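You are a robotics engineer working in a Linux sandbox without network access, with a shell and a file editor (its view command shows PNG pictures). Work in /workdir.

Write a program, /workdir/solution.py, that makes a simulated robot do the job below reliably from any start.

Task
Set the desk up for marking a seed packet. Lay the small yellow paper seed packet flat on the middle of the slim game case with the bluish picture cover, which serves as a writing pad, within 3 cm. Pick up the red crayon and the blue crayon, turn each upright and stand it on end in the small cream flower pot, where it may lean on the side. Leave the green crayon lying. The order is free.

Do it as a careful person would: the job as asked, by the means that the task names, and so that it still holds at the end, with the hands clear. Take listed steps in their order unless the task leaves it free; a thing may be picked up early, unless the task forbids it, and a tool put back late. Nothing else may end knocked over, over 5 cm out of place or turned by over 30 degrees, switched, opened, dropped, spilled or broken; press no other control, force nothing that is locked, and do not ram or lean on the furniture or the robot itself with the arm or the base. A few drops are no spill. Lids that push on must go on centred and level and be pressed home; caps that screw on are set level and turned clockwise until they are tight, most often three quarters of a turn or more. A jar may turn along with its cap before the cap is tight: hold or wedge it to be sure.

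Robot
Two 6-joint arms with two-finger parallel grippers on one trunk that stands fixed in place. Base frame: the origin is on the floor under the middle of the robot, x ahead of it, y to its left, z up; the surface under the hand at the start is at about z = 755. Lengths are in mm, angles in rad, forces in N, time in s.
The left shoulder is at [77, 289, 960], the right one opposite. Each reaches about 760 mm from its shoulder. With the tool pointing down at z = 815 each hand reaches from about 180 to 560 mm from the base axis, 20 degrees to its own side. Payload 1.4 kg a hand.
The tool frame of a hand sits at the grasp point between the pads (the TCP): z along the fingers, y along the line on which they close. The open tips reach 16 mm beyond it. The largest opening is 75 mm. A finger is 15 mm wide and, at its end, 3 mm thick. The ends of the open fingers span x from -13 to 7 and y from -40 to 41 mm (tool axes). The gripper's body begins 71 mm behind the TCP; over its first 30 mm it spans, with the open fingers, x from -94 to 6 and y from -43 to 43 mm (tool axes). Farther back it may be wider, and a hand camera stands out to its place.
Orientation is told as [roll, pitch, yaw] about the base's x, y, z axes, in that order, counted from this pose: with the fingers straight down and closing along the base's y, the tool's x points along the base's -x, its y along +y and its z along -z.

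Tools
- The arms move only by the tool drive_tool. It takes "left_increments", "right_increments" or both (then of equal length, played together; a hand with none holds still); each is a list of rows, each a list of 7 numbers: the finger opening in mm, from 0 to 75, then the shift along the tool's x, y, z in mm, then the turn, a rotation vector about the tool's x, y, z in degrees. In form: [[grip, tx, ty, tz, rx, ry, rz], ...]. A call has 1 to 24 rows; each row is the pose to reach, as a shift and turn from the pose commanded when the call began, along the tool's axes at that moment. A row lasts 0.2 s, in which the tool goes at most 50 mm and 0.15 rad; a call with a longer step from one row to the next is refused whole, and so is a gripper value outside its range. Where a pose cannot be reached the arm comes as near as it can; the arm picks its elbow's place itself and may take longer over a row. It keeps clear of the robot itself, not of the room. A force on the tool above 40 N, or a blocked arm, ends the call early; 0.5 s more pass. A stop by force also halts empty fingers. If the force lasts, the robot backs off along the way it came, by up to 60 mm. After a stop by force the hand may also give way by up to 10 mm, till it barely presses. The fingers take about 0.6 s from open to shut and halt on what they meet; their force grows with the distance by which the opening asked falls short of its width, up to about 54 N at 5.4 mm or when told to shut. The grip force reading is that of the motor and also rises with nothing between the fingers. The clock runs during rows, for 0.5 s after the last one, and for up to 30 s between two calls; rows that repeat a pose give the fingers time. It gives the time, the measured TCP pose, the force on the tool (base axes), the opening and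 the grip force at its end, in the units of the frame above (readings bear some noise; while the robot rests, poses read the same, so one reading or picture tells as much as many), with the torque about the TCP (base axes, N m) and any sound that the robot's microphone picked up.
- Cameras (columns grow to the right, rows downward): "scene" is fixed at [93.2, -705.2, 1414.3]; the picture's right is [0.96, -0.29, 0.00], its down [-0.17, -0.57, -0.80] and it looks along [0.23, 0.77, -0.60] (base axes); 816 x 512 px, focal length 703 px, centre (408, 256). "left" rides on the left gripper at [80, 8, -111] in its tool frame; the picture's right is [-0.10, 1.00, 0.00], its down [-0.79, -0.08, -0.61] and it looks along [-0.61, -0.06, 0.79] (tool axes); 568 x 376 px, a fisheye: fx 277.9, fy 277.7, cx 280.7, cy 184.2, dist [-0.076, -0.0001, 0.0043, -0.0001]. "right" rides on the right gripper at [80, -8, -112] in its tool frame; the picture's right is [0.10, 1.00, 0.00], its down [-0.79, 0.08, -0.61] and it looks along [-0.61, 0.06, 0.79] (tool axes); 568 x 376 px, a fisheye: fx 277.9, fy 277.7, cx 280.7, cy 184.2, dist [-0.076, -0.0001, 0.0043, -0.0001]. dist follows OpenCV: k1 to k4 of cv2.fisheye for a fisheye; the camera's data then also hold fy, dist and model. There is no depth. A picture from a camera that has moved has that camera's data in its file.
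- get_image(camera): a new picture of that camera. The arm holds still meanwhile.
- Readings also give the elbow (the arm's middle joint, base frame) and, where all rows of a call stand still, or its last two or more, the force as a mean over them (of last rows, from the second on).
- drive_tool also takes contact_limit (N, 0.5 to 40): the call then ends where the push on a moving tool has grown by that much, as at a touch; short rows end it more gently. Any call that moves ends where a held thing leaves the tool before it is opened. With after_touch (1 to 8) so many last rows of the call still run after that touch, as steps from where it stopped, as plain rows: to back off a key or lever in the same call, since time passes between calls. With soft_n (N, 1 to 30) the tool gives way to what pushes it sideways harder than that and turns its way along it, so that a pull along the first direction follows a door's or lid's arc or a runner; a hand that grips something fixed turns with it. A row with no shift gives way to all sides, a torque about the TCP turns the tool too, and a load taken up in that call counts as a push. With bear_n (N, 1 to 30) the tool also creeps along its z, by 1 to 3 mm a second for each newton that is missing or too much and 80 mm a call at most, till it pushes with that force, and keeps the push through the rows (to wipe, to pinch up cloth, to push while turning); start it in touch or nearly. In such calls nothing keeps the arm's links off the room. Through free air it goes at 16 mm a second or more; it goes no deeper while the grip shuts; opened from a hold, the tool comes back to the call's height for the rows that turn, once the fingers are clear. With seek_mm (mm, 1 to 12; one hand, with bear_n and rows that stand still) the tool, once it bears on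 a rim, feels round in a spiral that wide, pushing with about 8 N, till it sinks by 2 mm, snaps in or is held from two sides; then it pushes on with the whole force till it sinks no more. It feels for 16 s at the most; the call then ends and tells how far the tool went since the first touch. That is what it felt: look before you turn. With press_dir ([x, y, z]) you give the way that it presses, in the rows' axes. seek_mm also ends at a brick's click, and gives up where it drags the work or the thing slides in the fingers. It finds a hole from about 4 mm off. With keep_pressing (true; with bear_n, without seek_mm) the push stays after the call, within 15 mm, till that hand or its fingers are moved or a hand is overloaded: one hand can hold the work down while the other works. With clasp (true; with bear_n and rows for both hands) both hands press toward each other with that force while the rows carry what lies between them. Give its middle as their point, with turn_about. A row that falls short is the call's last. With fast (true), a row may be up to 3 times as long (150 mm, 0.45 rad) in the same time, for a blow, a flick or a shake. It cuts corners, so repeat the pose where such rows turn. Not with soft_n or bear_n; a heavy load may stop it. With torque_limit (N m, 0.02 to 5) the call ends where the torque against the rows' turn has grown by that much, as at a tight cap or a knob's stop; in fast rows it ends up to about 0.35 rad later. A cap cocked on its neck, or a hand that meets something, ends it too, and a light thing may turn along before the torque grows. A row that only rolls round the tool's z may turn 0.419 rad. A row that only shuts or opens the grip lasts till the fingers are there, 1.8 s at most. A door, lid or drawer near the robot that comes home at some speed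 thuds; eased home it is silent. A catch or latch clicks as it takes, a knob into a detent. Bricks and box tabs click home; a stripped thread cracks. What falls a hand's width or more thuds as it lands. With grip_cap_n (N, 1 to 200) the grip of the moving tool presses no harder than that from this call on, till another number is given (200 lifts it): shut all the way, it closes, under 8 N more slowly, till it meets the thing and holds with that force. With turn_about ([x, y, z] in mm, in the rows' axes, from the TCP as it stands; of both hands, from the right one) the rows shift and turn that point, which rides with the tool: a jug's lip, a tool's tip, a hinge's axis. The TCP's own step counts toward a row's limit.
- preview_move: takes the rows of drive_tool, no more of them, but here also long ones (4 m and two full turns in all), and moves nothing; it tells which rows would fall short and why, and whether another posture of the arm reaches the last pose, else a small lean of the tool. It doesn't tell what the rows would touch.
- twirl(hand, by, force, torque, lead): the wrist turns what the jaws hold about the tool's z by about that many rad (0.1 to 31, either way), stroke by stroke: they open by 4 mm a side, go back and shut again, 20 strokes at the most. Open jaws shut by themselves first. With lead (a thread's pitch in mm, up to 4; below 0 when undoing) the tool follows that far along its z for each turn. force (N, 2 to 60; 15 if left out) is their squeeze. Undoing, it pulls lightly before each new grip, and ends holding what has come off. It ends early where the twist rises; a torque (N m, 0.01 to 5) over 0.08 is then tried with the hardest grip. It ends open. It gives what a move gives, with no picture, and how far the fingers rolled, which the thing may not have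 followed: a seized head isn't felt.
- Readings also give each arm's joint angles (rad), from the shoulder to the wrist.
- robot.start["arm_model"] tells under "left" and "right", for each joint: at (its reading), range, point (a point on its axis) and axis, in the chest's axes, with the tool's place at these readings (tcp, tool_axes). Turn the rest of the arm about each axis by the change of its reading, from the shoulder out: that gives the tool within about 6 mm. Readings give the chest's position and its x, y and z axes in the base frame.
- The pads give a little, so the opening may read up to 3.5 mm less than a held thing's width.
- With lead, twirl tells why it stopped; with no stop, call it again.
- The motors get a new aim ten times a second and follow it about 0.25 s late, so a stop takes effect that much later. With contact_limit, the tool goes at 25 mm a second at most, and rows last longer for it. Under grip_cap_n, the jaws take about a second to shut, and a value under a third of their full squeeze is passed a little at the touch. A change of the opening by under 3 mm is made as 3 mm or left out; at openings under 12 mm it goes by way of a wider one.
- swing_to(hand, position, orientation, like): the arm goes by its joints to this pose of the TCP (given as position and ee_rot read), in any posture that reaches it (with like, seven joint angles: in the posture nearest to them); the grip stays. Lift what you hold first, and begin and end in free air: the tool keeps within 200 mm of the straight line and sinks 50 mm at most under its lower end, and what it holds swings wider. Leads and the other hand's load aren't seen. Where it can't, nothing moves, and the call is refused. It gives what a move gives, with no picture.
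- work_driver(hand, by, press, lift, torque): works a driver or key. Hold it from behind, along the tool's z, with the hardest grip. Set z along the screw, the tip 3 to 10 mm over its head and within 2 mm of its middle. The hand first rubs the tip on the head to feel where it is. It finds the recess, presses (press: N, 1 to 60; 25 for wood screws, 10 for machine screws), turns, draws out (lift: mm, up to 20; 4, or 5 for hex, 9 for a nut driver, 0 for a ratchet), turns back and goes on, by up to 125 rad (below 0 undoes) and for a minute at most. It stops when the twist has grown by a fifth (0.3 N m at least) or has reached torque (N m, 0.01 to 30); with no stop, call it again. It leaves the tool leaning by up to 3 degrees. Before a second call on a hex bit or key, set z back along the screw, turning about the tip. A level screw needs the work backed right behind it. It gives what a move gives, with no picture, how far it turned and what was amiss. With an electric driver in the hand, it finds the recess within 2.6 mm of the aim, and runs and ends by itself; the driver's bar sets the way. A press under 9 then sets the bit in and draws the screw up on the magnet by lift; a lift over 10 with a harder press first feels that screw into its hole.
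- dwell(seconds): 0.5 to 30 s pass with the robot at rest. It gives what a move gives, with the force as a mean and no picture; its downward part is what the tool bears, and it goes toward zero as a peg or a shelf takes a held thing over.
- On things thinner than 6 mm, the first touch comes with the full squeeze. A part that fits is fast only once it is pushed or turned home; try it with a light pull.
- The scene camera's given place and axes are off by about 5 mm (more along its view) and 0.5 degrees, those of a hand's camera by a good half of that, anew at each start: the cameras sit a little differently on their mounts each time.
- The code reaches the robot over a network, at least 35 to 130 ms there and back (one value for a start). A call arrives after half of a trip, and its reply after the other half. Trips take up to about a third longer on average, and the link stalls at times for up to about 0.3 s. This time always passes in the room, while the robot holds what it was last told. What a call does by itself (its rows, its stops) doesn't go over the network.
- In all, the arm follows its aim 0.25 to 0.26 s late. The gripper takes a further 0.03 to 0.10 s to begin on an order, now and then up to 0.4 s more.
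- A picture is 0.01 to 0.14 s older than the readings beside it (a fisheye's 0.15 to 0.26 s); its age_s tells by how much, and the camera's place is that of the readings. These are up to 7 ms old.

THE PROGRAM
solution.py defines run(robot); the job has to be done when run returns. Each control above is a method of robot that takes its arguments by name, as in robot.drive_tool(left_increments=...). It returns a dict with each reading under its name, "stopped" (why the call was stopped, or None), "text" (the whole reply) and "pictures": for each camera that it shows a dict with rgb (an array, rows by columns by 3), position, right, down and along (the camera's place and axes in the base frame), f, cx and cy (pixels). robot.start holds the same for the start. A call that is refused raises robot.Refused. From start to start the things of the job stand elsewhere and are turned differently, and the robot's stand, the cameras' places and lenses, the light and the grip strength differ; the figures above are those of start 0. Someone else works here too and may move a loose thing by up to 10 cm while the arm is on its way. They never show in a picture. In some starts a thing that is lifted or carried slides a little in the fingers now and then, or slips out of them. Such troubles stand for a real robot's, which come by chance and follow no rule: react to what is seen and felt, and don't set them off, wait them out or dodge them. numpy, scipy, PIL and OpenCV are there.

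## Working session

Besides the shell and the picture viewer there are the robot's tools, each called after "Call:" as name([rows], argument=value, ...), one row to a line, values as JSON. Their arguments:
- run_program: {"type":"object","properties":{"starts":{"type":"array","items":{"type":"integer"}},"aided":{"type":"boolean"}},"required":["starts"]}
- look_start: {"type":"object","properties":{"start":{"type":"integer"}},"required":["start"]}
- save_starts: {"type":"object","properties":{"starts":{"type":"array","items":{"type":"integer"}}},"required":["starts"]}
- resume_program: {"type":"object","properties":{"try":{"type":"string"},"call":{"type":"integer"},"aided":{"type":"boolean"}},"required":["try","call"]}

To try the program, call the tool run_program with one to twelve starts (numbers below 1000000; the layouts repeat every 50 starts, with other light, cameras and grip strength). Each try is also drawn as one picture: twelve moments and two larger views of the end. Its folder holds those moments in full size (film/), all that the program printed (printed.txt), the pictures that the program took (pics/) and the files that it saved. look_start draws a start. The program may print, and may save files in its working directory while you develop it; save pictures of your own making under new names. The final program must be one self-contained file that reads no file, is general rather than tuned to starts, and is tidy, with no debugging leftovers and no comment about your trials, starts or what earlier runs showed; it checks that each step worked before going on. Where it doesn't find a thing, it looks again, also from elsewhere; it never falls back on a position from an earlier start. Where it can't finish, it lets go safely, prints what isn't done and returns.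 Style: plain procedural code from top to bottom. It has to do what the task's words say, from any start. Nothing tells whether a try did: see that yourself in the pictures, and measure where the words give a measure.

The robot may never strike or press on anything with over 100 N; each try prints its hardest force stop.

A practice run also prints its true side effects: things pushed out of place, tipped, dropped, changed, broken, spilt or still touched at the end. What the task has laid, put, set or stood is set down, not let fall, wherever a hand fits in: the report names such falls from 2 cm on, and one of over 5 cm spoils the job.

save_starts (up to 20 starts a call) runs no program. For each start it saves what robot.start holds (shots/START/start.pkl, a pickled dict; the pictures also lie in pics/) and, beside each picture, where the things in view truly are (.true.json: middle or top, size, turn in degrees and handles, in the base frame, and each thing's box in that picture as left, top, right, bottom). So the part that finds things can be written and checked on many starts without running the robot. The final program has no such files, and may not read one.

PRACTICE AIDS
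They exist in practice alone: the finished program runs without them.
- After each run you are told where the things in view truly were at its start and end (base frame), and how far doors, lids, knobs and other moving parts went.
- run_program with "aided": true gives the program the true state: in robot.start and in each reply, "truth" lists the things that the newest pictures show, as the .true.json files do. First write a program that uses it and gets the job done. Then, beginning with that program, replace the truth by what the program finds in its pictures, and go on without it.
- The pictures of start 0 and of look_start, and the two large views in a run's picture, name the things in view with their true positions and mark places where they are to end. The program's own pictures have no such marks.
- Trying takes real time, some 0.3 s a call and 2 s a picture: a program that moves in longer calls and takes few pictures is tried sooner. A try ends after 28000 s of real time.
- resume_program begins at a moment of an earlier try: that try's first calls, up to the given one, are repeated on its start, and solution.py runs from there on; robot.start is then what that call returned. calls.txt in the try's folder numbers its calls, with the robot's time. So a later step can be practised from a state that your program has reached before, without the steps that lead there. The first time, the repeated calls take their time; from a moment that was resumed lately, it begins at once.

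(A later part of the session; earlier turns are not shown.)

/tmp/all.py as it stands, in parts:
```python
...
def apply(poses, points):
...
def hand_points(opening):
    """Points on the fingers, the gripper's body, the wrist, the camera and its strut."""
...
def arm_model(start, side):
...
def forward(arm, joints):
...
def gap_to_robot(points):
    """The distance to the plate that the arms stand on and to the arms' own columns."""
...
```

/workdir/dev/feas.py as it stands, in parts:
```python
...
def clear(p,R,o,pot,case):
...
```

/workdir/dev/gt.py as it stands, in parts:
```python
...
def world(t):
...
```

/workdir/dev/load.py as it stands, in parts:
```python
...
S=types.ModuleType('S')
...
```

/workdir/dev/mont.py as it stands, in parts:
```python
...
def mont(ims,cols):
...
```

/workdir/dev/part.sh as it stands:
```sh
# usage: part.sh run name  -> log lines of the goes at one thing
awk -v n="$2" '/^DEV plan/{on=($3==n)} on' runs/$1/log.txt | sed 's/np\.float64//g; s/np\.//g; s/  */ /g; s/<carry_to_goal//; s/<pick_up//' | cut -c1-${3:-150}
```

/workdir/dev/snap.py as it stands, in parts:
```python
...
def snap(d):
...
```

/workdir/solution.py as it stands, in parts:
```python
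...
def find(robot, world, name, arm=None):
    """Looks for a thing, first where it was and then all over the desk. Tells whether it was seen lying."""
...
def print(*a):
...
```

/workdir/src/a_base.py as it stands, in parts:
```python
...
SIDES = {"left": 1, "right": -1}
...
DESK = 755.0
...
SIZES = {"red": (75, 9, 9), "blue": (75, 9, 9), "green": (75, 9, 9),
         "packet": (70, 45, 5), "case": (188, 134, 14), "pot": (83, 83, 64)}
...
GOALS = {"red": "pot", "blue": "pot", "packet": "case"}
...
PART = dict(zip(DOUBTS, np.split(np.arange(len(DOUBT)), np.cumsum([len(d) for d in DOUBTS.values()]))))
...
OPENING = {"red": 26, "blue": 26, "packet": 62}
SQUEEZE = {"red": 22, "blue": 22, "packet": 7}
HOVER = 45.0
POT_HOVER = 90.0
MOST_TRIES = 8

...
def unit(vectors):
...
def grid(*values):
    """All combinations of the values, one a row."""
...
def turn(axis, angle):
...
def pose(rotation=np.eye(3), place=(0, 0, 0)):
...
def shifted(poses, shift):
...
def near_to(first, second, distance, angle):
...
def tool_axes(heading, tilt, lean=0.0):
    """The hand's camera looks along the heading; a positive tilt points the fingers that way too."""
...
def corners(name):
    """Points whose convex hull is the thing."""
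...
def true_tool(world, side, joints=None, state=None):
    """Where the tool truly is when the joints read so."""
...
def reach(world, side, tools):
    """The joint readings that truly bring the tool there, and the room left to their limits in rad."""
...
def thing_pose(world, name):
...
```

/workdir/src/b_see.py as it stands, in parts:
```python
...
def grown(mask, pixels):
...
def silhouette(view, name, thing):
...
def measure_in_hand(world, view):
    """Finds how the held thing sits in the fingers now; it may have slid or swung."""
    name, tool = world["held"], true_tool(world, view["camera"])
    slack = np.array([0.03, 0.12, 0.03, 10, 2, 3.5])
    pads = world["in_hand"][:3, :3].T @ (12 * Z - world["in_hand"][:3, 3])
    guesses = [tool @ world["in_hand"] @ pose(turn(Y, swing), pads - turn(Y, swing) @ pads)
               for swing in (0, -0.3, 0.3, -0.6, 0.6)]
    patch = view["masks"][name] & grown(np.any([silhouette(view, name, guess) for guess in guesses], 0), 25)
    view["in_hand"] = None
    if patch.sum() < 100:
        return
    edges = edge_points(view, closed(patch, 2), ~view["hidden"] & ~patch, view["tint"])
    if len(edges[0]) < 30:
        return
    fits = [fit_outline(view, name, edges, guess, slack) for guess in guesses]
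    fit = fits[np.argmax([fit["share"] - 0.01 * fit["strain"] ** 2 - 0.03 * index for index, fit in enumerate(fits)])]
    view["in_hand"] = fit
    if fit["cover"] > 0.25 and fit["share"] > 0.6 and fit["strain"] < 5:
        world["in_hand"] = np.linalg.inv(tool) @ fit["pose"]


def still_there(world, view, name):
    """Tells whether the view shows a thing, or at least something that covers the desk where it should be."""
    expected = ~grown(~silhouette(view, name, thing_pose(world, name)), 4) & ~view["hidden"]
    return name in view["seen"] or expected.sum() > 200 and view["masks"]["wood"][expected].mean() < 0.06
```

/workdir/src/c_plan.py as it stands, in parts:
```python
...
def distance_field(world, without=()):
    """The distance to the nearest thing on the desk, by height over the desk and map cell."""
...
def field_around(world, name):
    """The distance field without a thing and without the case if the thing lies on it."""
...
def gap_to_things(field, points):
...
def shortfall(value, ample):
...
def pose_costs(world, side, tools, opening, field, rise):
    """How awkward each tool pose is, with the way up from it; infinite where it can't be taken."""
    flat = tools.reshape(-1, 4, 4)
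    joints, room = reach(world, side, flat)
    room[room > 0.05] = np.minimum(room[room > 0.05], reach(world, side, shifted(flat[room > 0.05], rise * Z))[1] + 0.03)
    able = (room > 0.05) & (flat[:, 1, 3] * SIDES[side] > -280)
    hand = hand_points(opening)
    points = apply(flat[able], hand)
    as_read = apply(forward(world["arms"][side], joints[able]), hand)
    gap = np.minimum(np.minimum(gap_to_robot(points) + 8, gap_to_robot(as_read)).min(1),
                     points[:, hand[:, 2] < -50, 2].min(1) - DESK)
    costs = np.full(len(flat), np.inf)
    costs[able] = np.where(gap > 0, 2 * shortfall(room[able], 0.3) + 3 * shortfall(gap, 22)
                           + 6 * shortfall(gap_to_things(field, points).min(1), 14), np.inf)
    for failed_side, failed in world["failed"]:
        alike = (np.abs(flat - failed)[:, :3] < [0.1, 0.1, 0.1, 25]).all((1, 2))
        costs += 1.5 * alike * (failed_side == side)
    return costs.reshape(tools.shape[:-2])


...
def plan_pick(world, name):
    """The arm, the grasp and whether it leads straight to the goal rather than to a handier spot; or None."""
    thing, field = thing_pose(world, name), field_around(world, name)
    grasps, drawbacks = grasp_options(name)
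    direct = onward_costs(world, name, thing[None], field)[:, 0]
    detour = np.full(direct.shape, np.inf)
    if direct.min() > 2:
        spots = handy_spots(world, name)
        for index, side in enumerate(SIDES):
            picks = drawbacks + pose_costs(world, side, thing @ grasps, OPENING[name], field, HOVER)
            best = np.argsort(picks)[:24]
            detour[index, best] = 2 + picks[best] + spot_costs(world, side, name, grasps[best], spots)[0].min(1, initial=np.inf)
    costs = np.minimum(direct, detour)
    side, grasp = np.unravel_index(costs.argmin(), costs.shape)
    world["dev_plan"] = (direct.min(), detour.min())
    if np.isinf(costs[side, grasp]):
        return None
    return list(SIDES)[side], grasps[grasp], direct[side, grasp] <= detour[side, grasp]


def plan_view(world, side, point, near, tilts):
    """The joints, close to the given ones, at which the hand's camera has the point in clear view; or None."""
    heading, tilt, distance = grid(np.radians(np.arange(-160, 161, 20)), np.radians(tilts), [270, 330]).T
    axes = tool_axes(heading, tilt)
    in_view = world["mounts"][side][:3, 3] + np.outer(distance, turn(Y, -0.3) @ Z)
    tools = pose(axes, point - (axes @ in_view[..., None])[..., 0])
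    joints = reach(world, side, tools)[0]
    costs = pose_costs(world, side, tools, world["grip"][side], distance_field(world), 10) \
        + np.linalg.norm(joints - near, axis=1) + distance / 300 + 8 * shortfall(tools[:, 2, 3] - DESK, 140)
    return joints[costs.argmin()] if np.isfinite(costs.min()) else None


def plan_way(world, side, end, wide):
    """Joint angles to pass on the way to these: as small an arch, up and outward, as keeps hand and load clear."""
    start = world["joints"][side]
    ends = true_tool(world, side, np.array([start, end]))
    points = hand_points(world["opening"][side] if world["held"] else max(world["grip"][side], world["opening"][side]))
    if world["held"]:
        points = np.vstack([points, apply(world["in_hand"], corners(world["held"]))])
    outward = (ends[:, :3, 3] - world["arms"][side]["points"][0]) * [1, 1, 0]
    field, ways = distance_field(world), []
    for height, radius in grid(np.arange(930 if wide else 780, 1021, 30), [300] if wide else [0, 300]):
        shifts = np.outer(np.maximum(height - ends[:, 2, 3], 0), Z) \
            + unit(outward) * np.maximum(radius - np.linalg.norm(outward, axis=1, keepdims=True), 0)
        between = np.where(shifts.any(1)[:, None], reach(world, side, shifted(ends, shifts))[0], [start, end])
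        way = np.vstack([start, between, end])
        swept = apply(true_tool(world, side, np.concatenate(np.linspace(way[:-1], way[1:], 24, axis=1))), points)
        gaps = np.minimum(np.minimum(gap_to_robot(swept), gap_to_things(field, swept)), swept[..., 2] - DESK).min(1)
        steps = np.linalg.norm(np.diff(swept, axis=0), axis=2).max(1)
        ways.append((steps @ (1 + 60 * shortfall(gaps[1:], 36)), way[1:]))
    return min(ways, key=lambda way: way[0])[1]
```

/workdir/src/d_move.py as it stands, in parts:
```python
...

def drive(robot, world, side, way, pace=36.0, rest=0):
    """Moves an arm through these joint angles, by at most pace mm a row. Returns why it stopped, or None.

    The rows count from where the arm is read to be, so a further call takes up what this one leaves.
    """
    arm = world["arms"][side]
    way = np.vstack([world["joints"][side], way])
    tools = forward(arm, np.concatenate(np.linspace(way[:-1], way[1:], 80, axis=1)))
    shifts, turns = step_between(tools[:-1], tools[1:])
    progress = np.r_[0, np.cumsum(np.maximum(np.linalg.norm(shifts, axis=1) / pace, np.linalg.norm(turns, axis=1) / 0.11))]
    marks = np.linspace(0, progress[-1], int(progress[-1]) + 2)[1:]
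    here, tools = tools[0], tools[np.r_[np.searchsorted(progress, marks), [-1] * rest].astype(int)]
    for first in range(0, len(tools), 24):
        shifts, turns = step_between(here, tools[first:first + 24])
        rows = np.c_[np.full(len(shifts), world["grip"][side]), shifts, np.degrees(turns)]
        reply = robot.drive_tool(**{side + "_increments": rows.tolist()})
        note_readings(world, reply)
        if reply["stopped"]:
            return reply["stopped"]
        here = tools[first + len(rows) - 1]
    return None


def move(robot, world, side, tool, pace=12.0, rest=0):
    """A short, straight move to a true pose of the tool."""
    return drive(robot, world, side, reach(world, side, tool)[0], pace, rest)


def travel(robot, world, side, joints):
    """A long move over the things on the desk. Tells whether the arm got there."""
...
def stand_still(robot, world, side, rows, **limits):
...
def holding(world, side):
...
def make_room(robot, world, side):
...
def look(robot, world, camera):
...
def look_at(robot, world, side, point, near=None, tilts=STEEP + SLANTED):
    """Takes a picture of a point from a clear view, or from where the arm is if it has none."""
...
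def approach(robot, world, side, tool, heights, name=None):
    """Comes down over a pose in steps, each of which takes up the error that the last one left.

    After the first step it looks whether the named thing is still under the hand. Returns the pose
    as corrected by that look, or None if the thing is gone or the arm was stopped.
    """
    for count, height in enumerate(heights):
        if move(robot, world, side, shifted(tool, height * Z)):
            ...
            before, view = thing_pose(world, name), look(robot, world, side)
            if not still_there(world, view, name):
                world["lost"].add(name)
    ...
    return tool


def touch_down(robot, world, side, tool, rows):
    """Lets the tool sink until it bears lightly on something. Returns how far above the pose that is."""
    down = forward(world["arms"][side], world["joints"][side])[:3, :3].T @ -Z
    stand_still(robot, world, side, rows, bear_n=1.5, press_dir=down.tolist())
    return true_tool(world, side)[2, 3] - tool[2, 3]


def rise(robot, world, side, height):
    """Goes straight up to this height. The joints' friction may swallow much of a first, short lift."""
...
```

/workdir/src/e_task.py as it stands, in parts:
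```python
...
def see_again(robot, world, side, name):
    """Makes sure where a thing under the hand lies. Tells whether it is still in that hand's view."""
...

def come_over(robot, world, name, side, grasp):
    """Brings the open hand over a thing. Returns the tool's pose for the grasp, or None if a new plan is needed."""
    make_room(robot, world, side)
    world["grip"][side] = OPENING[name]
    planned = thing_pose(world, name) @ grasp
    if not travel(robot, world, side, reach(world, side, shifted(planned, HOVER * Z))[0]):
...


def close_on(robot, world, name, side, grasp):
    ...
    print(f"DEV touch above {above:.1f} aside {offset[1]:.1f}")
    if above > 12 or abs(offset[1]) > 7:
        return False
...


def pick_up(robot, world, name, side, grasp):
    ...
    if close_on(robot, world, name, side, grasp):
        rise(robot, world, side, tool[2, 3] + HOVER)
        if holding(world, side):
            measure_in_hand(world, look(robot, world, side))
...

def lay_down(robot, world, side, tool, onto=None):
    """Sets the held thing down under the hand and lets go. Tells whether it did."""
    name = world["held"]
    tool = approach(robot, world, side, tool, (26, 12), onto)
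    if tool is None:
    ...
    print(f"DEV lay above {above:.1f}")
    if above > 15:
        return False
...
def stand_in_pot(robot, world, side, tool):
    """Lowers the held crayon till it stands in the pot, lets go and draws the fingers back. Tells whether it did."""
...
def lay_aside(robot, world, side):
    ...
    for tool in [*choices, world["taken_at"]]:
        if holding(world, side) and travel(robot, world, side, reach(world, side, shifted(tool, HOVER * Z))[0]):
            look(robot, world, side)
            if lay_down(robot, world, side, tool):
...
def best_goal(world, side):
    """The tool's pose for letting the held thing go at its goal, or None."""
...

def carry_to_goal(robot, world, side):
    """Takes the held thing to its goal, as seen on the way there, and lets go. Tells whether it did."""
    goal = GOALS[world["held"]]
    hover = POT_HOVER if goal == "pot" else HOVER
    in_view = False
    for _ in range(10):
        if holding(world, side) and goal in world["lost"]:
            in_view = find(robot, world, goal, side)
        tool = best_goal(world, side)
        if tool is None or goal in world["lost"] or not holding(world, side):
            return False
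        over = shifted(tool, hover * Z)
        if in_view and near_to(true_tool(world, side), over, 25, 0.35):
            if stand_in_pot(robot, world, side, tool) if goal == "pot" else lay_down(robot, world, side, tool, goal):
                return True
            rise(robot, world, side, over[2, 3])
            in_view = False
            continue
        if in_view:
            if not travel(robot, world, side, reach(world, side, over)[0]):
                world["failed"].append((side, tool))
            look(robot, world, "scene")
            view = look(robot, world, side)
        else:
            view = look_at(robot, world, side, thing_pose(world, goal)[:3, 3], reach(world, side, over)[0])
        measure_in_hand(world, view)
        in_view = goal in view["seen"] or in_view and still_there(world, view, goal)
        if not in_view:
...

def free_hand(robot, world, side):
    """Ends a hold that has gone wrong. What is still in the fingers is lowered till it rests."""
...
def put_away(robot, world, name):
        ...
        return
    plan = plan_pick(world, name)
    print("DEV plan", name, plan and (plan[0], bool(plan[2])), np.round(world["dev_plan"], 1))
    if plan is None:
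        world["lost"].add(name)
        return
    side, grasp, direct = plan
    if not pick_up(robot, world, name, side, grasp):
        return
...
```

```bash
cd /workdir && python3 - <<'E'
import sys,pickle,cv2;sys.path.insert(0,'dev')
from mont import mont
def g(r,i): return cv2.imdecode(pickle.load(open(f'runs/{r}/ims.pkl','rb'))[i],1)
cv2.imwrite('/tmp/a.png',mont([cv2.resize(x,(568,376)) for x in[g('010_start8',19),g('010_start8',20),g('010_start8',22),g('010_start9',16),g('010_start12',27),g('010_start12',32)]],3))
E
```

```text
(no output)
```

View /tmp/a.png

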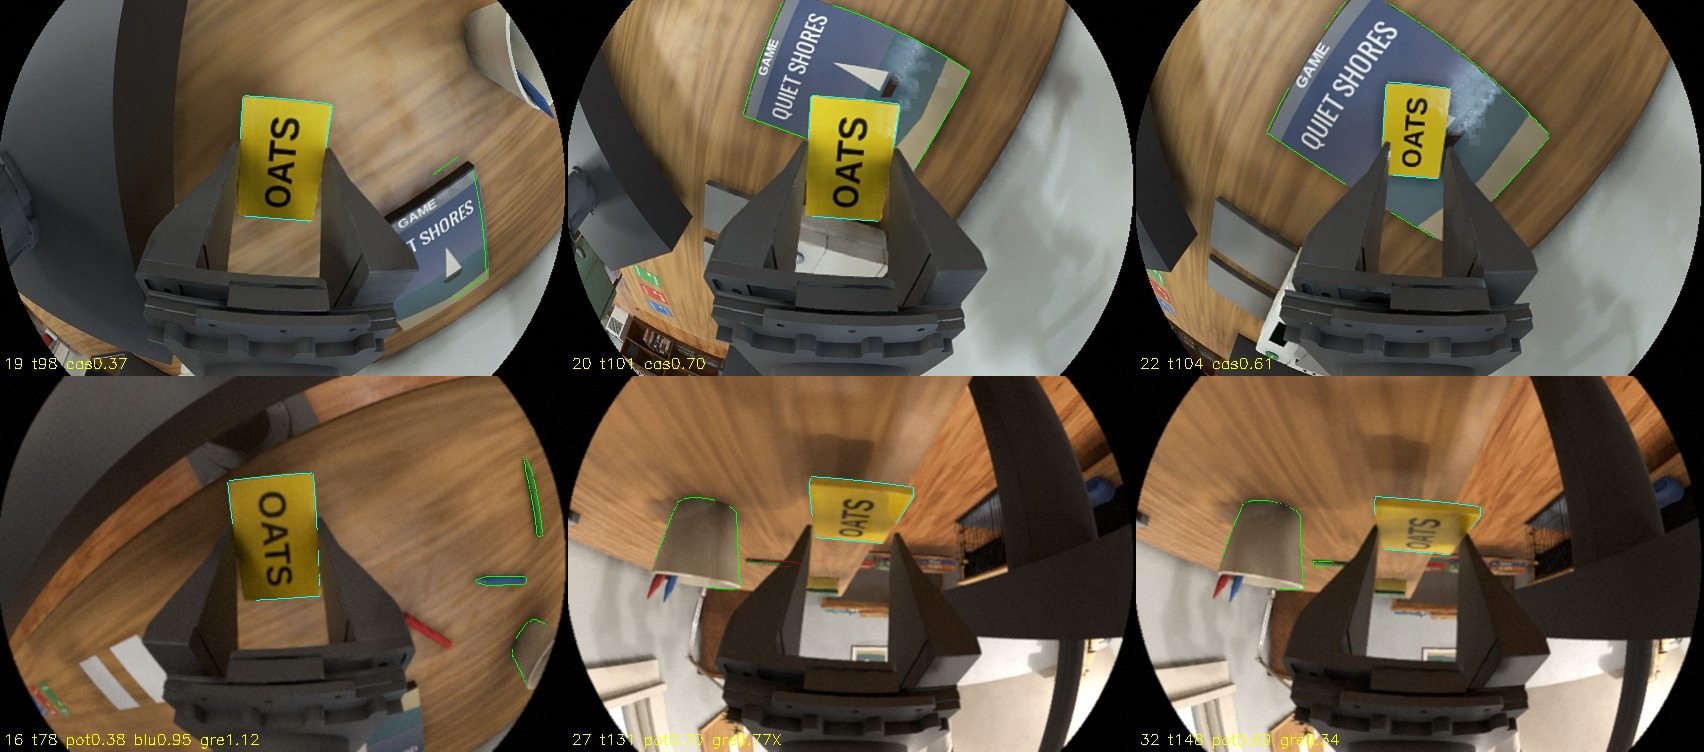

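```bash
cd /workdir && grep -h "in hand" runs/0{07,09,10}*/log.txt | wc -l; for d in runs/0{07,09,10}*; do grep -H "in hand" $d/log.txt | python3 -c "
import sys,re
for l in sys.stdin:
    v=[float(x) for x in re.findall(r'-?\d+\.\d*',l[l.find('['):])]
    if len(v)==6 and (max(map(abs,v[:3]))>3.5 or max(map(abs,v[3:]))>4): print(l[5:].strip().replace('/log.txt:     ',''))
"; done; python3 - <<'E'
import pickle
L=pickle.load(open('/workdir/runs/010_start9/log.pkl','rb'))
rows=[[round(x,2) for x in r] for r in L[57][1]['left_increments']]
open('/workdir/solution.py','w').write(f'''
import time
def run(robot):
    rows={rows}
    r=robot.drive_tool(left_increments=rows,grip_cap_n=16)
    print(r['time'],r['stopped'],r['left_opening'],r['left_gripper_force'])
    for i in range(30):
        if r['stopped']: break
        r=robot.drive_tool(left_increments=[[0,0,30*(-1)**i,0,0,0,0]]*2)
        print(r['time'],r['stopped'],r['left_opening'],r['left_gripper_force'],[(t['centre'],t['tilt']) for t in robot.get_image(camera='left')['truth'] if t['name']=='seed packet'] if i%5==0 else '')
''')
E
```

```text
109
009_start0 in hand cover 0.61 share 0.99 strain 1.4 [-1.3 -0.1 -3.7] [ 0.1 -5.7  0.7]
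009_start0 in hand cover 0.59 share 0.95 strain 1.5 [3.3 0.1 4.2] [-0.1  5.  -0.2]
009_start0 in hand cover 0.63 share 1.00 strain 2.0 [-0.8 -1.  -6.5] [ 0.2 -1.4  0.3]
009_start3 in hand cover 0.56 share 0.95 strain 1.5 [-0.1  0.2 -4.9] [ 0.2 -3.7 -0.3]
009_start6 in hand cover 0.49 share 0.99 strain 1.4 [-1.7 -2.  -2.4] [ 0.1  5.2 -0.2]
009_start8 in hand cover 0.59 share 0.93 strain 1.0 [ 1.1 -1.   1.8] [-0.2  4.3 -0.5]
010_start12 in hand cover 0.90 share 0.82 strain 2.4 [ 2.8  0.7 -8. ] [ 0.1 -1.4 -0.5]
010_start12 in hand cover 0.92 share 0.96 strain 3.2 [ -1.8   0.5 -10.4] [ 0.3 18.2 -0.3]
010_start34 in hand cover 0.64 share 0.68 strain 2.0 [-7.5  3.2 -2.5] [-0.9 -2.3  0.4]
010_start34 in hand cover 0.86 share 0.95 strain 1.1 [ 5.8 -0.9 -1. ] [ 1.1  1.9 -0.2]
010_start7 in hand cover 0.58 share 0.99 strain 1.3 [ 0.8 -0.8 -3.8] [ 0.2 -2.5  0.8]
010_start8 in hand cover 0.52 share 0.73 strain 3.8 [-13.2   3.2  -2.4] [-2.5 32.7 -1.8]
010_start9 in hand cover 0.59 share 0.94 strain 1.3 [-1.8 -0.1 -3.9] [ 0.2 -4.5  0.1]grep: runs/007*/log.txt: No such file or directory
grep: runs/007_start0/log.txt: No such file or directory
grep: runs/007_start1/log.txt: No such file or directory
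grep: runs/007_start2/log.txt: No such file or directory
```

Call:
resume_program(try="010_start9", call=56, aided=true)

```text
start 9: the program ran to its end; ended at 82 s after 1 calls; force stops 0; side effects: chest seeds item was dropped, not set down; seed packet was let fall 10 cm into its place; picture: runs/011_start9/film.png
truly, at the start (base frame, mm): seed packet middle [233.0, 31.0, 757.0], turned -23.0 degrees; game case middle [523.0, 5.0, 762.0], turned 176.0 degrees; crayon middle [372.0, 95.0, 759.0], turned 106.0 degrees; old pot top [504.0, 254.0, 759.0], turned 95.0 degrees; crayon middle [376.0, 210.0, 759.0], turned -169.0 degrees; crayon middle [322.0, 280.0, 759.0], turned -180.0 degrees; flower pot middle [504.0, 254.0, 787.0], turned 95.0 degrees; small sponge middle [240.0, 470.0, 771.0]; blank photo card middle [300.0, -170.0, 755.0], turned -90.0 degrees; blank photo card middle [300.0, -260.0, 755.0], turned -90.0 degrees; photo printer power button middle [610.0, -165.0, 822.0], slid to -0.0 (shut 0.0, open 2.0)
truly, at the end (base frame, mm): seed packet middle [504.0, 37.0, 771.0], turned -74.0 degrees; game case middle [523.0, 5.0, 762.0], turned 176.0 degrees; crayon middle [377.0, 104.0, 759.0], turned -149.0 degrees; old pot top [504.0, 254.0, 759.0], turned 95.0 degrees; crayon middle [379.0, 210.0, 759.0], turned -120.0 degrees; flower pot middle [504.0, 254.0, 787.0], turned 95.0 degrees; photo printer power button middle [610.0, -165.0, 822.0], slid to -0.0 (shut 0.0, open 2.0); expired card middle [300.0, -510.0, 755.0], turned -90.0 degrees; expired card middle [300.0, -600.0, 755.0], turned -82.0 degrees; blank photo card middle [300.0, -260.0, 755.0], turned -90.0 degrees; crayon middle [322.0, 280.0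, 759.0], turned -180.0 degrees; blank photo card middle [300.0, -170.0, 755.0], turned -90.0 degrees; photo printer middle [595.0, -250.0, 787.0], turned -90.0 degrees; expired card middle [300.0, -690.0, 755.0], turned -74.0 degrees; printer ribbon lid middle [674.0, -250.0, 831.0], turned to -0.0 degrees (shut 0.0, open 100.0); used ribbon cartridge middle [672.0, -250.0, 810.0], turned -90.0 degrees
truly, parts that move: photo printer power button slides from 0 (shut) to 2 (open) mm: -0 at the start, -0 to -0 on the way, -0 at the end; photo printer print button slides from 0 (shut) to 2 (open) mm: -0 at the start, -0 to -0 on the way, -0 at the end; photos drawer slides from 0 (shut) to 351 (open) mm: 0 at the start, 0 to 0 on the way, 0 at the end; printer ribbon lid turns from 0 (shut) to 100 (open) degrees: -0 at the start, -0 to -0 on the way, -0 at the end
82.2 stopped in row 13 (left hand): the held thing left the tool; the commanded pose is now the measured one 29.9 0.0
```

```bash
cd /workdir && python3 - <<'E'
import pickle,numpy as np
L=pickle.load(open('/workdir/runs/010_start9/log.pkl','rb'))
R=np.array(L[57][1]['left_increments'])[:12];R=np.vstack([np.zeros(7),R])
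u=(1-np.cos(np.linspace(0,np.pi,22)[1:]))/2*12
rows=np.array([np.interp(u,np.arange(13),R[:,k]) for k in range(7)]).T.round(2).tolist()
open('/workdir/solution.py','w').write(f'''
def run(robot):
    rows={rows}
    r=robot.drive_tool(left_increments=rows+rows[-1:]*3)
    print(r['time'],r['stopped'],r['left_opening'],r['left_gripper_force'],r['left_position'])
    for i in range(12):
        if r['stopped']: break
        r=robot.drive_tool(left_increments=[[0,0,30*(-1)**i,0,0,0,0]]*2)
        print(r['time'],r['stopped'],r['left_opening'],r['left_gripper_force'],[(t['centre'],t['tilt']) for t in robot.get_image(camera='left')['truth'] if t['name']=='seed packet'] if i%5==0 else '')
''')
E
```

```text
(no output)
```

Call:
resume_program(try="010_start9", call=56, aided=true)

```text
start 9: the program ran to its end; ended at 96 s after 16 calls; force stops 0; side effects: chest seeds item is still touched; chest seeds item doesn't lie flat; picture: runs/012_start9/film.png
truly, at the start (base frame, mm): seed packet middle [233.0, 31.0, 757.0], turned -23.0 degrees; game case middle [523.0, 5.0, 762.0], turned 176.0 degrees; crayon middle [372.0, 95.0, 759.0], turned 106.0 degrees; old pot top [504.0, 254.0, 759.0], turned 95.0 degrees; crayon middle [376.0, 210.0, 759.0], turned -169.0 degrees; crayon middle [322.0, 280.0, 759.0], turned -180.0 degrees; flower pot middle [504.0, 254.0, 787.0], turned 95.0 degrees; small sponge middle [240.0, 470.0, 771.0]; blank photo card middle [300.0, -170.0, 755.0], turned -90.0 degrees; blank photo card middle [300.0, -260.0, 755.0], turned -90.0 degrees; photo printer power button middle [610.0, -165.0, 822.0], slid to -0.0 (shut 0.0, open 2.0)
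truly, at the end (base frame, mm): seed packet middle [511.0, 50.0, 880.0], turned -79.0 degrees; game case middle [523.0, 5.0, 762.0], turned 176.0 degrees; crayon middle [377.0, 104.0, 759.0], turned -149.0 degrees; crayon middle [379.0, 210.0, 759.0], turned -120.0 degrees; flower pot middle [504.0, 254.0, 787.0], turned 95.0 degrees; photo printer power button middle [610.0, -165.0, 822.0], slid to -0.0 (shut 0.0, open 2.0); expired card middle [300.0, -510.0, 755.0], turned -90.0 degrees; expired card middle [300.0, -600.0, 755.0], turned -82.0 degrees; blank photo card middle [300.0, -260.0, 755.0], turned -90.0 degrees; crayon middle [322.0, 280.0, 759.0], turned -180.0 degrees; blank photo card middle [300.0, -170.0, 755.0], turned -90.0 degrees; photo printer middle [595.0, -250.0, 787.0], turned -90.0 degrees; printer ribbon lid middle [674.0, -250.0, 831.0], turned to -0.0 degrees (shut 0.0, open 100.0); expired card middle [300.0, -690.0, 755.0], turned -74.0 degrees; used ribbon cartridge middle [672.0, -250.0, 810.0], turned -90.0 degrees; photo printer plug middle [788.0, -250.0, 865.0], turned -90.0 degrees
truly, parts that move: photo printer power button slides from 0 (shut) to 2 (open) mm: -0 at the start, -0 to -0 on the way, -0 at the end; photo printer print button slides from 0 (shut) to 2 (open) mm: -0 at the start, -0 to -0 on the way, -0 at the end; photos drawer slides from 0 (shut) to 351 (open) mm: 0 at the start, 0 to 0 on the way, 0 at the end; printer ribbon lid turns from 0 (shut) to 100 (open) degrees: -0 at the start, -0 to -0 on the way, -0 at the end
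83.7 None 44.6 6.8 [503.6, 59.0, 903.2]
84.7 None 44.4 5.8 [([536.0, 52.0, 893.0], 44)]
85.8 None 44.4 5.3 
86.8 None 44.4 5.8 
87.8 None 44.4 5.5 
88.8 None 44.4 6.1 
89.8 None 44.4 6.0 [([509.0, 48.0, 880.0], 44)]
91.0 None 44.4 6.0 
92.0 None 44.4 5.6 
93.0 None 44.4 5.7 
94.0 None 44.4 5.9 
95.0 None 44.4 6.1 [([536.0, 48.0, 895.0], 45)]
96.1 None 44.4 6.1
```

```bash
cd /workdir && ls runs/012_start9/pics runs/011_start9/film; python3 - <<'E'
import sys,pickle,cv2,glob;sys.path.insert(0,'dev')
from mont import mont
import numpy as np
L=pickle.load(open('runs/010_start9/log.pkl','rb'));a=L[56][2]['pictures']['left']['rgb'][:,:,::-1]
ims=[a]+[cv2.imread(f) for f in sorted(glob.glob('runs/012_start9/pics/*left.png'))][-3:]
cv2.imwrite('/tmp/a.png',mont([cv2.resize(x[60:260,190:380],None,fx=2,fy=2) for x in ims],4))
E
```

```text
runs/011_start9/film:
00_0s.png
01_6s.png
02_12s.png
03_27s.png
04_32s.png
05_39s.png
06_46s.png
07_53s.png
08_58s.png
09_72s.png
10_78s.png
11_82s.png

runs/012_start9/pics:
070_left.json
070_left.png
074_left.json
074_left.png
081_left.json
081_left.png
088_left.json
088_left.png
```

View /tmp/a.png

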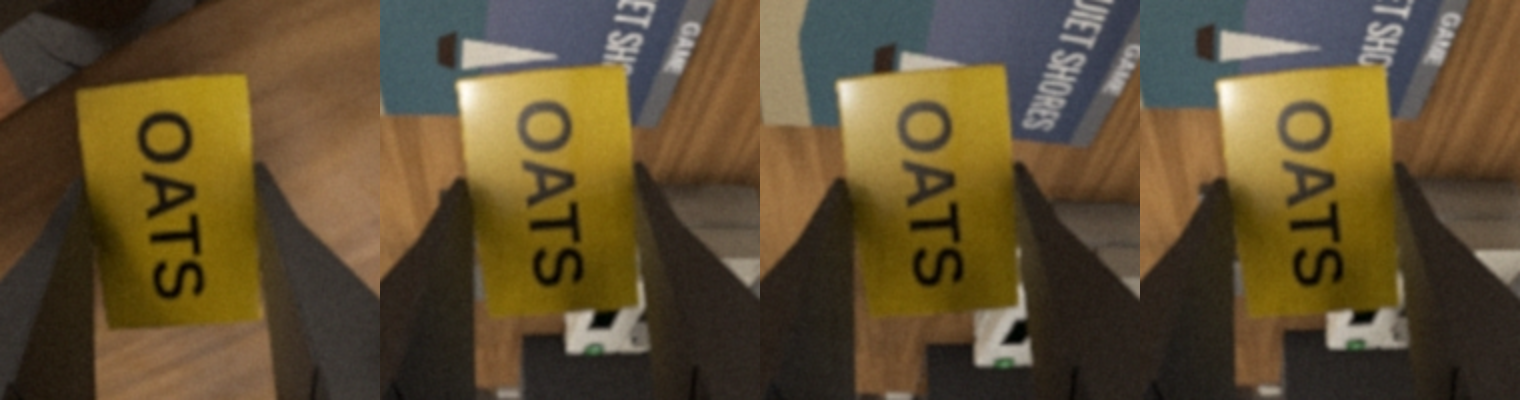

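```bash
cd /workdir && sh dev/part.sh 010_start7 blue 140 | head -48; python3 - <<'E'
import sys;sys.path.insert(0,'dev')
from load import *
for d in sorted(glob.glob('runs/0*/log.pkl')):
    L=pickle.load(open(d,'rb'))
    if L[0][0]!='start': continue
    A={s:S.arm_model(L[0][2],s) for s in S.SIDES};last=None
    for i,(n,k,r) in enumerate(L):
        if n=='drive_tool' and "robot's body" in r['text']:
            s='left' if 'left_increments' in k else 'right';T=S.forward(A[s],np.array(r[s+'_joint angles'])[S.JOINTS]);H=S.hand_points(r[s+'_opening']);P=S.apply(T,H);g=S.gap_to_robot(P)
            if last is None or np.abs(T-last).max()>3: print(d,i,s,T[:3,3],np.array(r[s+'_position']),'gap',g.min().round(1),H[g.argmin()],P[g.argmin()])
            last=T
E
```

```text
DEV plan blue ('left', False) [inf 2.2]
#31 t47 r travel<park<make_room<come_over n24 [ 240.3 -441. 1000. ] h41 t7 l0.6 o22.3 g0.0 F[3.3, -1.1, 0.9] 
#32 t51 l travel<come_over n14 [225.6 238.7 818.3] h31 t-24 l-0.5 o26.2 g0.2 F[-2.1, 1.1, 2.0] 
 [pic 12] l blu1.01 pac1.03 cas0.58 cost 7 [-1.1 1.7 0. 0.8 -0.6 0.2]
#34 t52 l approach<close_on n2 [223.2 237.2 800.3] h31 t-24 l0.2 o26.2 g0.0 F[-2.9, 0.7, 1.4] 
 [pic 13] l blu1.01 pac1.03 cas0.41 cost 7 [-0.6 -0.1 0.1 0.1 0.1 -0.3]
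#36 t54 l approach<close_on n1 [227.2 237.9 789.6] h31 t-24 l-0.1 o26.2 g0.0 F[2.3, -1.4, -0.9] 
#37 t54 l approach<close_on n1 [226.6 238.2 785.4] h31 t-24 l-0.3 o26.2 g0.0 F[-1.9, -1.0, 3.0] 
#38 t55 l approach<close_on n1 [226.9 239.7 781.9] h31 t-24 l-0.1 o26.2 g0.1 F[0.4, -0.2, 1.3] 
#39 t57 l touch_down<close_on n8 [227. 239.4 781.5] h31 t-24 l-0.2 o26.2 g0.0 F[-0.3, 0.0, 5.0] 
DEV touch above 9.8 aside -0.6
#40 t59 l set_grip<close_on n2 [227.3 238.9 781.1] h31 t-24 l-0.3 o7.4 g42.2 F[2.9, -0.7, 4.8] 
#41 t61 l rise n4 [222.2 239.5 808.9] h31 t-24 l0.3 o7.4 g42.4 F[-0.1, -0.2, -1.9] 
 [pic 14] l pac1.03 cas0.40 cost 3 [-1. 0.2 0.5 -0.1 0.1 0.1]
 TRUTH crayon (223.0, 234.0, 787.0) -149.0 24
 in hand cover 0.44 share 0.94 strain 1.7 [-2.6 3.1 -1.3] [-0.1 2.7 0.4]
#43 t67 l travel<lay_aside n24 [290.7 169.8 985.8] h-88 t-24 l2.6 o7.4 g42.2 F[-0.3, 1.3, 0.1] 
#44 t69 l travel<lay_aside n6 [286.4 174. 824.4] h-90 t-27 l0.5 o7.4 g42.7 F[-0.6, 1.4, 2.1] 
 [pic 15] l pot0.94 gre1.13 pac0.51 cas0.59 cost 8 [ 5.7 -3.7 -0.7 -0.5 -0.1 0.1]
 TRUTH crayon (289.0, 171.0, 801.0) 90.0 25
#46 t70 l approach<lay_down<lay_aside n3 [285.8 174.8 798.1] h-90 t-27 l0.5 o7.4 g41.8 F[-0.6, -0.2, -0.8] 
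#47 t71 l approach<lay_down<lay_aside n2 [282.9 174.6 784.8] h-91 t-27 l-0.4 o7.4 g42.1 F[-0.5, 2.3, 2.2] 
#48 t74 l touch_down<lay_down<lay_aside n12 [282.7 174.8 783.7] h-91 t-27 l-0.5 o7.4 g42.4 F[-2.2, 2.9, 5.5] 
DEV lay above 10.8
#49 t76 l set_grip<let_go<lay_down<lay_aside n2 [282.7 175.2 784.4] h-91 t-27 l-0.5 o26.5 g0.0 F[-0.4, 1.2, 0.9] 
#50 t78 l rise<lay_down<lay_aside n5 [279.8 177.9 815.6] h-91 t-28 l-0.9 o26.5 g0.0 F[0.3, 0.1, -1.9] 
#51 t79 l rise<lay_down<lay_aside n2 [283.6 174.1 828.7] h-91 t-27 l-0.2 o26.5 g0.1 F[0.6, 0.5, -1.6] 
 [pic 16] l pot0.93 blu1.08 gre1.11 pac0.38 cas0.55 cost 4 [-0.9 1.1 0. 0.2 0.3 0. ]
 TRUTH crayon (279.0, 178.0, 759.0) 90.0 23
DEV plan blue ('left', True) [ 0. inf]
#81 t123 r travel<park<make_room<come_over n19 [ 232.2 -439.5 1004. ] h40 t6 l-0.3 o62.4 g0.1 F[2.0, -0.4, 1.3] 
#82 t128 l travel<come_over n23 [278.5 205.1 817.3] h90 t-28 l-0.2 o26.5 g0.1 F[-0.2, 1.1, 0.4] 
 [pic 26] l pot0.90 blu1.08 cas0.32 cost 2 [-0.8 -2.1 1.4 -0.5 0.5 0.2]
#84 t129 l approach<close_on n2 [282.3 203.8 803.2] h90 t-28 l-0.2 o26.5 g0.0 F[-0.4, 0.4, 2.3] 
 [pic 27] l pot0.88 blu1.04 cost 0 [-0.2 -0.4 0.1 -0.1 0.1 -0.2]
#86 t131 l approach<close_on n2 [278.6 205. 789.4] h90 t-28 l0.1 o26.5 g0.1 F[-1.3, -2.2, 2.1] 
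#87 t132 l approach<close_on n1 [278.3 207.4 783.7] h90 t-28 l0.3 o26.5 g0.0 F[0.9, 0.8, -1.2] 
#88 t132 l approach<close_on n1 [278.8 207. 781.2] h90 t-28 l0.3 o26.5 g0.2 F[-2.6, -0.4, 1.9] 
#89 t135 l touch_down<close_on n8 [279.8 206.9 780.1] h90 t-28 l0.2 o26.2 g0.0 F[-5.1, 1.1, 8.9] 
DEV touch above 8.7 aside 0.3
#90 t136 l set_grip<close_on n2 [282.7 206.7 780. ] h90 t-29 l-0.2 o7.4 g43.3 F[-0.7, 0.4, 4.3] 
#91 t138 l rise n4 [277.5 207. 808.4] h90 t-28 l0.4 o7.4 g43.0 F[-0.8, 0.1, -1.9] 
 [pic 28] l pot0.94 cost 0 [ 0.6 0.1 0. 0.1 -0. 0. ]
 TRUTH crayon (279.0, 178.0, 787.0) 91.0 22
 in hand cover 0.58 share 0.99 strain 1.3 [ 0.8 -0.8 -3.8] [ 0.2 -2.5 0.8]
#93 t143 l travel<look_at n19 [314. 201.4 918.1] h0 t24 l0.5 o7.3 g43.0 F[0.1, 0.7, -1.4] 
 [pic 29] l pot0.74 gre0.90 pac0.74 cas0.62 cost 8 [-4.5 0. -3.7 0.3 0.6 0.2]
 TRUTH crayon (306.0, 198.0, 880.0) 0.0 55
runs/009_start8/log.pkl 91 right [ 211.7 -283.8  866.6] [ 211.8 -284.1  866.7] gap -35.0 [ 108.   20. -107.] [ 104.4 -306.2  973.9]
runs/010_start34/log.pkl 56 left [215.7 -21.7 795.7] [215.  -21.9 796. ] gap 5.8 [  7.  -57.1 -71. ] [167.8 -49.5 868.4]
runs/010_start34/log.pkl 92 right [220.  -47.4 819.6] [219.9 -47.5 819.4] gap 11.8 [-33.7  49.  -40. ] [173.4 -65.1 871.1]
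```

```bash
cd /workdir && python3 - <<'E'
p='src/a_base.py';s=open(p).read()
s=s.replace('''HOVER = 45.0
POT_HOVER = 90.0
''','''
# How high the hand waits over a grasp, how high it holds a thing over a surface, and over the pot's floor.
HOVER, LIFT, POT_HOVER = 45.0, 26.0, 90.0
''')
open(p,'w').write(s)

p='src/b_see.py';s=open(p).read()
s=s.replace('''    fit = fits[np.argmax([fit["share"] - 0.01 * fit["strain"] ** 2 - 0.03 * index for index, fit in enumerate(fits)])]
''','''    fit = fits[np.argmax([fit["share"] - 0.03 * fit["strain"] ** 2 - 0.04 * index for index, fit in enumerate(fits)])]
''').replace('fit["share"] > 0.6 and fit["strain"] < 5:','fit["share"] > 0.6 and fit["strain"] < 3.5:')
a=s.index('def still_there')
s=s[:a]+'''def is_gone(world, view, name):
    """Tells whether the view shows bare desk where a thing should be."""
    expected = ~grown(~silhouette(view, name, thing_pose(world, name)), 4) & ~view["hidden"]
    return name not in view["seen"] and view["masks"]["wood"][expected].sum() > 30 + 0.06 * expected.sum()
'''
open(p,'w').write(s)

p='src/c_plan.py';s=open(p).read()
s=s.replace("np.minimum(gap_to_robot(points) + 8, gap_to_robot(as_read)).min(1)","np.minimum(gap_to_robot(points) + 8, gap_to_robot(as_read) - 4).min(1)")
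a=s.index('def plan_way')
s=s[:a]+'''def plan_way(world, side, end, wide):
    """Joint angles to pass on the way to these: as small an arch as keeps the hand and its load clear.

    The arch goes up and away from the arm's column. A load is rather taken around things than over them.
    """
    start = world["joints"][side]
    ends = true_tool(world, side, np.array([start, end]))
    points = hand_points(world["opening"][side] if world["held"] else max(world["grip"][side], world["opening"][side]))
    if world["held"]:
        points = np.vstack([points, apply(world["in_hand"], corners(world["held"]))])
    outward = (ends[:, :3, 3] - world["arms"][side]["points"][0]) * [1, 1, 0]
    across = unit(np.cross(Z, ends[1, :3, 3] - ends[0, :3, 3]))
    heights = [930, 975, 1020] if wide else [780, 810, 825, 845, 870, 900, 930, 975, 1020]
    bows = [0, -50, 50, -100, 100, -150, 150] if world["held"] == "packet" else [0]
    field, ways = distance_field(world), []
    for height, radius, bow in grid(heights, [300] if wide else [0, 300], bows):
        shifts = np.outer(np.maximum(height - ends[:, 2, 3], 0), Z) \\
            + unit(outward) * np.maximum(radius - np.linalg.norm(outward, axis=1, keepdims=True), 0)
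        first, last = np.where(shifts.any(1)[:, None], reach(world, side, shifted(ends, shifts))[0], [start, end])
        middle = (first + last) / 2
        if world["held"] == "packet":
            middle = true_tool(world, side, middle)
            middle[2, 3] = np.maximum(height, ends[:, 2, 3]).mean()
            middle = reach(world, side, shifted(middle, bow * across))[0]
        way = np.vstack([start, first, middle, last, end])
        swept = apply(true_tool(world, side, np.concatenate(np.linspace(way[:-1], way[1:], 16, axis=1))), points)
        lowest = swept[..., 2].min(1) - DESK
        gaps = np.minimum(np.minimum(gap_to_robot(swept), gap_to_things(field, swept)).min(1), lowest)
        falls = np.maximum(lowest - max(lowest[0], lowest[-1], 40), 0) * bool(world["held"])
        steps = np.linalg.norm(np.diff(swept, axis=0), axis=2).max(1)
        ways.append((steps @ (1 + 60 * shortfall(gaps, 32) + falls / 6)[1:], way[1:]))
    return min(ways, key=lambda way: way[0])[1]
'''
s=s.replace('''    world["dev_plan"] = (direct.min(), detour.min())
    if np.isinf(costs[side, grasp]):
        return None
    return list(SIDES)[side], grasps[grasp], direct[side, grasp] <= detour[side, grasp]
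''','''    world["dev_plan"] = (direct.min(), detour.min())
    return costs[side, grasp], list(SIDES)[side], grasps[grasp], direct[side, grasp] <= detour[side, grasp]


def plan_slide(world):
    """How to slide the packet away from the robot: the cost, the arm, the tool in the packet's frame and the shift."""
    packet, field = thing_pose(world, "packet"), field_around(world, "packet")
    heading, tilt = np.radians(grid(np.arange(0, 360, 15), [0, -15, 15, -30, 30]).T)
    axes = tool_axes(heading, tilt)
    presses = pose(axes, SIZES["packet"][2] / 2 * Z - 16 * axes[..., 2])
    options = []
    for bearing, length in grid([0, -0.4, 0.4, -0.8, 0.8], [45, 70]):
        shift = turn(Z, bearing) @ X * length
        swept = apply(shifted(packet, np.outer([0.3, 0.6, 1], shift)), grid([-35, -12, 12, 35], [-22, 0, 22], [0]))
        crowding = 6 * shortfall(gap_to_things(field, swept).min(), 25) + 4 * shortfall(shift[0], 70)
        for side in SIDES:
            costs = crowding + np.abs(tilt) + sum(pose_costs(world, side, shifted(packet @ presses, share * shift), 0, field, HOVER)
                                                  for share in (0, 1))
            options.append((costs.min(), side, presses[costs.argmin()], shift))
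    return min(options, key=lambda option: option[0])
''').replace('''"""The arm, the grasp and whether it leads straight to the goal rather than to a handier spot; or None."""''','''"""The cost, the arm, the grasp and whether it leads straight to the goal rather than to a handier spot."""''')
open(p,'w').write(s)

p='src/d_move.py';s=open(p).read()
s=s.replace('''            if not still_there(world, view, name):''','''            if is_gone(world, view, name):''')
s=s.replace('''def drive(robot, world, side, way, pace=36.0, rest=0):''','''def drive(robot, world, side, way, pace=36.0, rest=0, **limits):''')
s=s.replace('''reply = robot.drive_tool(**{side + "_increments": rows.tolist()})''','''reply = robot.drive_tool(**{side + "_increments": rows.tolist()}, **limits)''')
s=s.replace('''def move(robot, world, side, tool, pace=12.0, rest=0):''','''def move(robot, world, side, tool, pace=12.0, rest=0, **limits):''').replace("reach(world, side, tool)[0], pace, rest)","reach(world, side, tool)[0], pace, rest, **limits)")
s=s.replace('''def touch_down(robot, world, side, tool, rows):
    """Lets the tool sink until it bears lightly on something. Returns how far above the pose that is."""
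    down = forward(world["arms"][side], world["joints"][side])[:3, :3].T @ -Z
    stand_still(robot, world, side, rows, bear_n=1.5, press_dir=down.tolist())
''','''def bearing_down(world, side, force):
    """The arguments for a call in which the tool bears straight down with this force."""
    return {"bear_n": force, "press_dir": (forward(world["arms"][side], world["joints"][side])[:3, :3].T @ -Z).tolist()}


def touch_down(robot, world, side, tool, rows):
    """Lets the tool sink until it bears lightly on something. Returns how far above the pose that is."""
    stand_still(robot, world, side, rows, **bearing_down(world, side, 1.5))
''')
open(p,'w').write(s)

p='src/e_task.py';s=open(p).read()
s=s.replace('''def come_over(robot, world, name, side, grasp):
    """Brings the open hand over a thing. Returns the tool's pose for the grasp, or None if a new plan is needed."""
    make_room(robot, world, side)
    world["grip"][side] = OPENING[name]
''','''def come_over(robot, world, name, side, grasp, opening):
    """Brings the hand over a thing. Returns the tool's pose for the grasp, or None if a new plan is needed."""
    make_room(robot, world, side)
    world["grip"][side] = opening
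''').replace("come_over(robot, world, name, side, grasp)\n    if tool","come_over(robot, world, name, side, grasp, OPENING[name])\n    if tool")
s=s.replace("if above > 12 or","if above > 18 or").replace("    if above > 15:","    if above > 18:")
s=s.replace('''        rise(robot, world, side, tool[2, 3] + HOVER)
        if holding(world, side):''','''        rise(robot, world, side, world["taken_at"][2, 3] + LIFT)
        if holding(world, side):''')
s=s.replace('''def lay_down(robot''','''def slide_out(robot, world, side, press, shift):
    """Slides the packet under the fingertips to where the open hand fits beside the robot's plate."""
    tool = come_over(robot, world, "packet", side, press, 4)
    if tool is None:
        return
    if approach(robot, world, side, tool, (28, 16, 9), "packet") is not None:
        above = touch_down(robot, world, side, tool, 8)
        print(f"DEV slide above {above:.1f}", shift)
        move(robot, world, side, shifted(true_tool(world, side), shift), pace=6.0, rest=1, **bearing_down(world, side, 2.5))
    rise(robot, world, side, tool[2, 3] + HOVER)
    world["lost"].add("packet")
    see_again(robot, world, side, "packet")


def lay_down(robot''')
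s=s.replace("approach(robot, world, side, tool, (26, 12), onto)","approach(robot, world, side, tool, (18, 11), onto)")
s=s.replace("reach(world, side, shifted(tool, HOVER * Z))[0]):\n            look(robot","reach(world, side, shifted(tool, LIFT * Z))[0]):\n            look(robot")
a=s.index('def carry_to_goal');b=s.index('def free_hand')
s=s[:a]+'''def carry_to_goal(robot, world, side):
    """Takes the held thing over its goal, makes sure where that is, and sets it down. Tells whether it did."""
    goal = GOALS[world["held"]]
    confirmed = False
    for _ in range(8):
        tool = best_goal(world, side)
        if tool is None or goal in world["lost"] or not holding(world, side):
            return False
        over = shifted(tool, (POT_HOVER if goal == "pot" else LIFT) * Z)
        if confirmed and near_to(true_tool(world, side), over, 25, 0.35):
            if stand_in_pot(robot, world, side, tool) if goal == "pot" else lay_down(robot, world, side, tool, goal):
                return True
            rise(robot, world, side, over[2, 3])
        elif not travel(robot, world, side, reach(world, side, over)[0]):
            world["failed"].append((side, tool))
        if not holding(world, side):
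            return False
        look(robot, world, "scene")
        view = look(robot, world, side)
        measure_in_hand(world, view)
        confirmed = goal in view["seen"] or confirmed and not is_gone(world, view, goal) \\
            or goal in look_at(robot, world, side, thing_pose(world, goal)[:3, 3])["seen"] \\
            or find(robot, world, goal, side)
    return False


'''+s[b:]
s=s.replace('''    plan = plan_pick(world, name)
    print("DEV plan", name, plan and (plan[0], bool(plan[2])), np.round(world["dev_plan"], 1))
    if plan is None:
        world["lost"].add(name)
        return
    side, grasp, direct = plan
''','''    cost, side, grasp, direct = plan_pick(world, name)
    print("DEV plan", name, side, bool(direct), np.round(world["dev_plan"], 1))
    if name == "packet" and cost > 5 and gap_to_robot(thing_pose(world, name)[:3, 3]) < 90:
        slide_cost, *slide = plan_slide(world)
        print("DEV slide", slide_cost)
        if slide_cost < cost - 2:
            slide_out(robot, world, *slide)
            return
    if np.isinf(cost):
        world["lost"].add(name)
        return
''')
open(p,'w').write(s)
E
sh dev/build.sh; python3 - <<'E'
import sys;sys.path.insert(0,'/workdir/dev')
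from load import *
from snap import snap
import time
for run,k in(('010_start34',12),('010_start8',16),('009_start6',20),('010_start19',12)):
    w,c,p,T=snap(run)[k];w['held']=None;w['failed']=[];t=time.time();r=S.plan_slide(w);print(run,w['state'][S.PART['packet']],S.plan_pick(w,'packet')[0],r[0],r[1],r[3],time.time()-t)
E
```

```text
1311 solution.py
010_start34 [212.1 -33.2  -1.3] 12.079950929302338 0.43283916723980964 left [ 64.5 -27.3   0. ] 0.7996001243591309
010_start8 [ 217.7 -288.    -1.5] 1.6081267532249732 0.11331324965231032 right [64.5 27.3  0. ] 0.46897053718566895
009_start6 [ 245.3 -140.9   -0.8] 4.5231572123598145 0.009600009769201279 right [70.  0.  0.] 1.0216476917266846
010_start19 [224.6 -50.4   0.3] 2.0028400721226007 0.05969777195356397 left [70.  0.  0.] 0.9868812561035156
```

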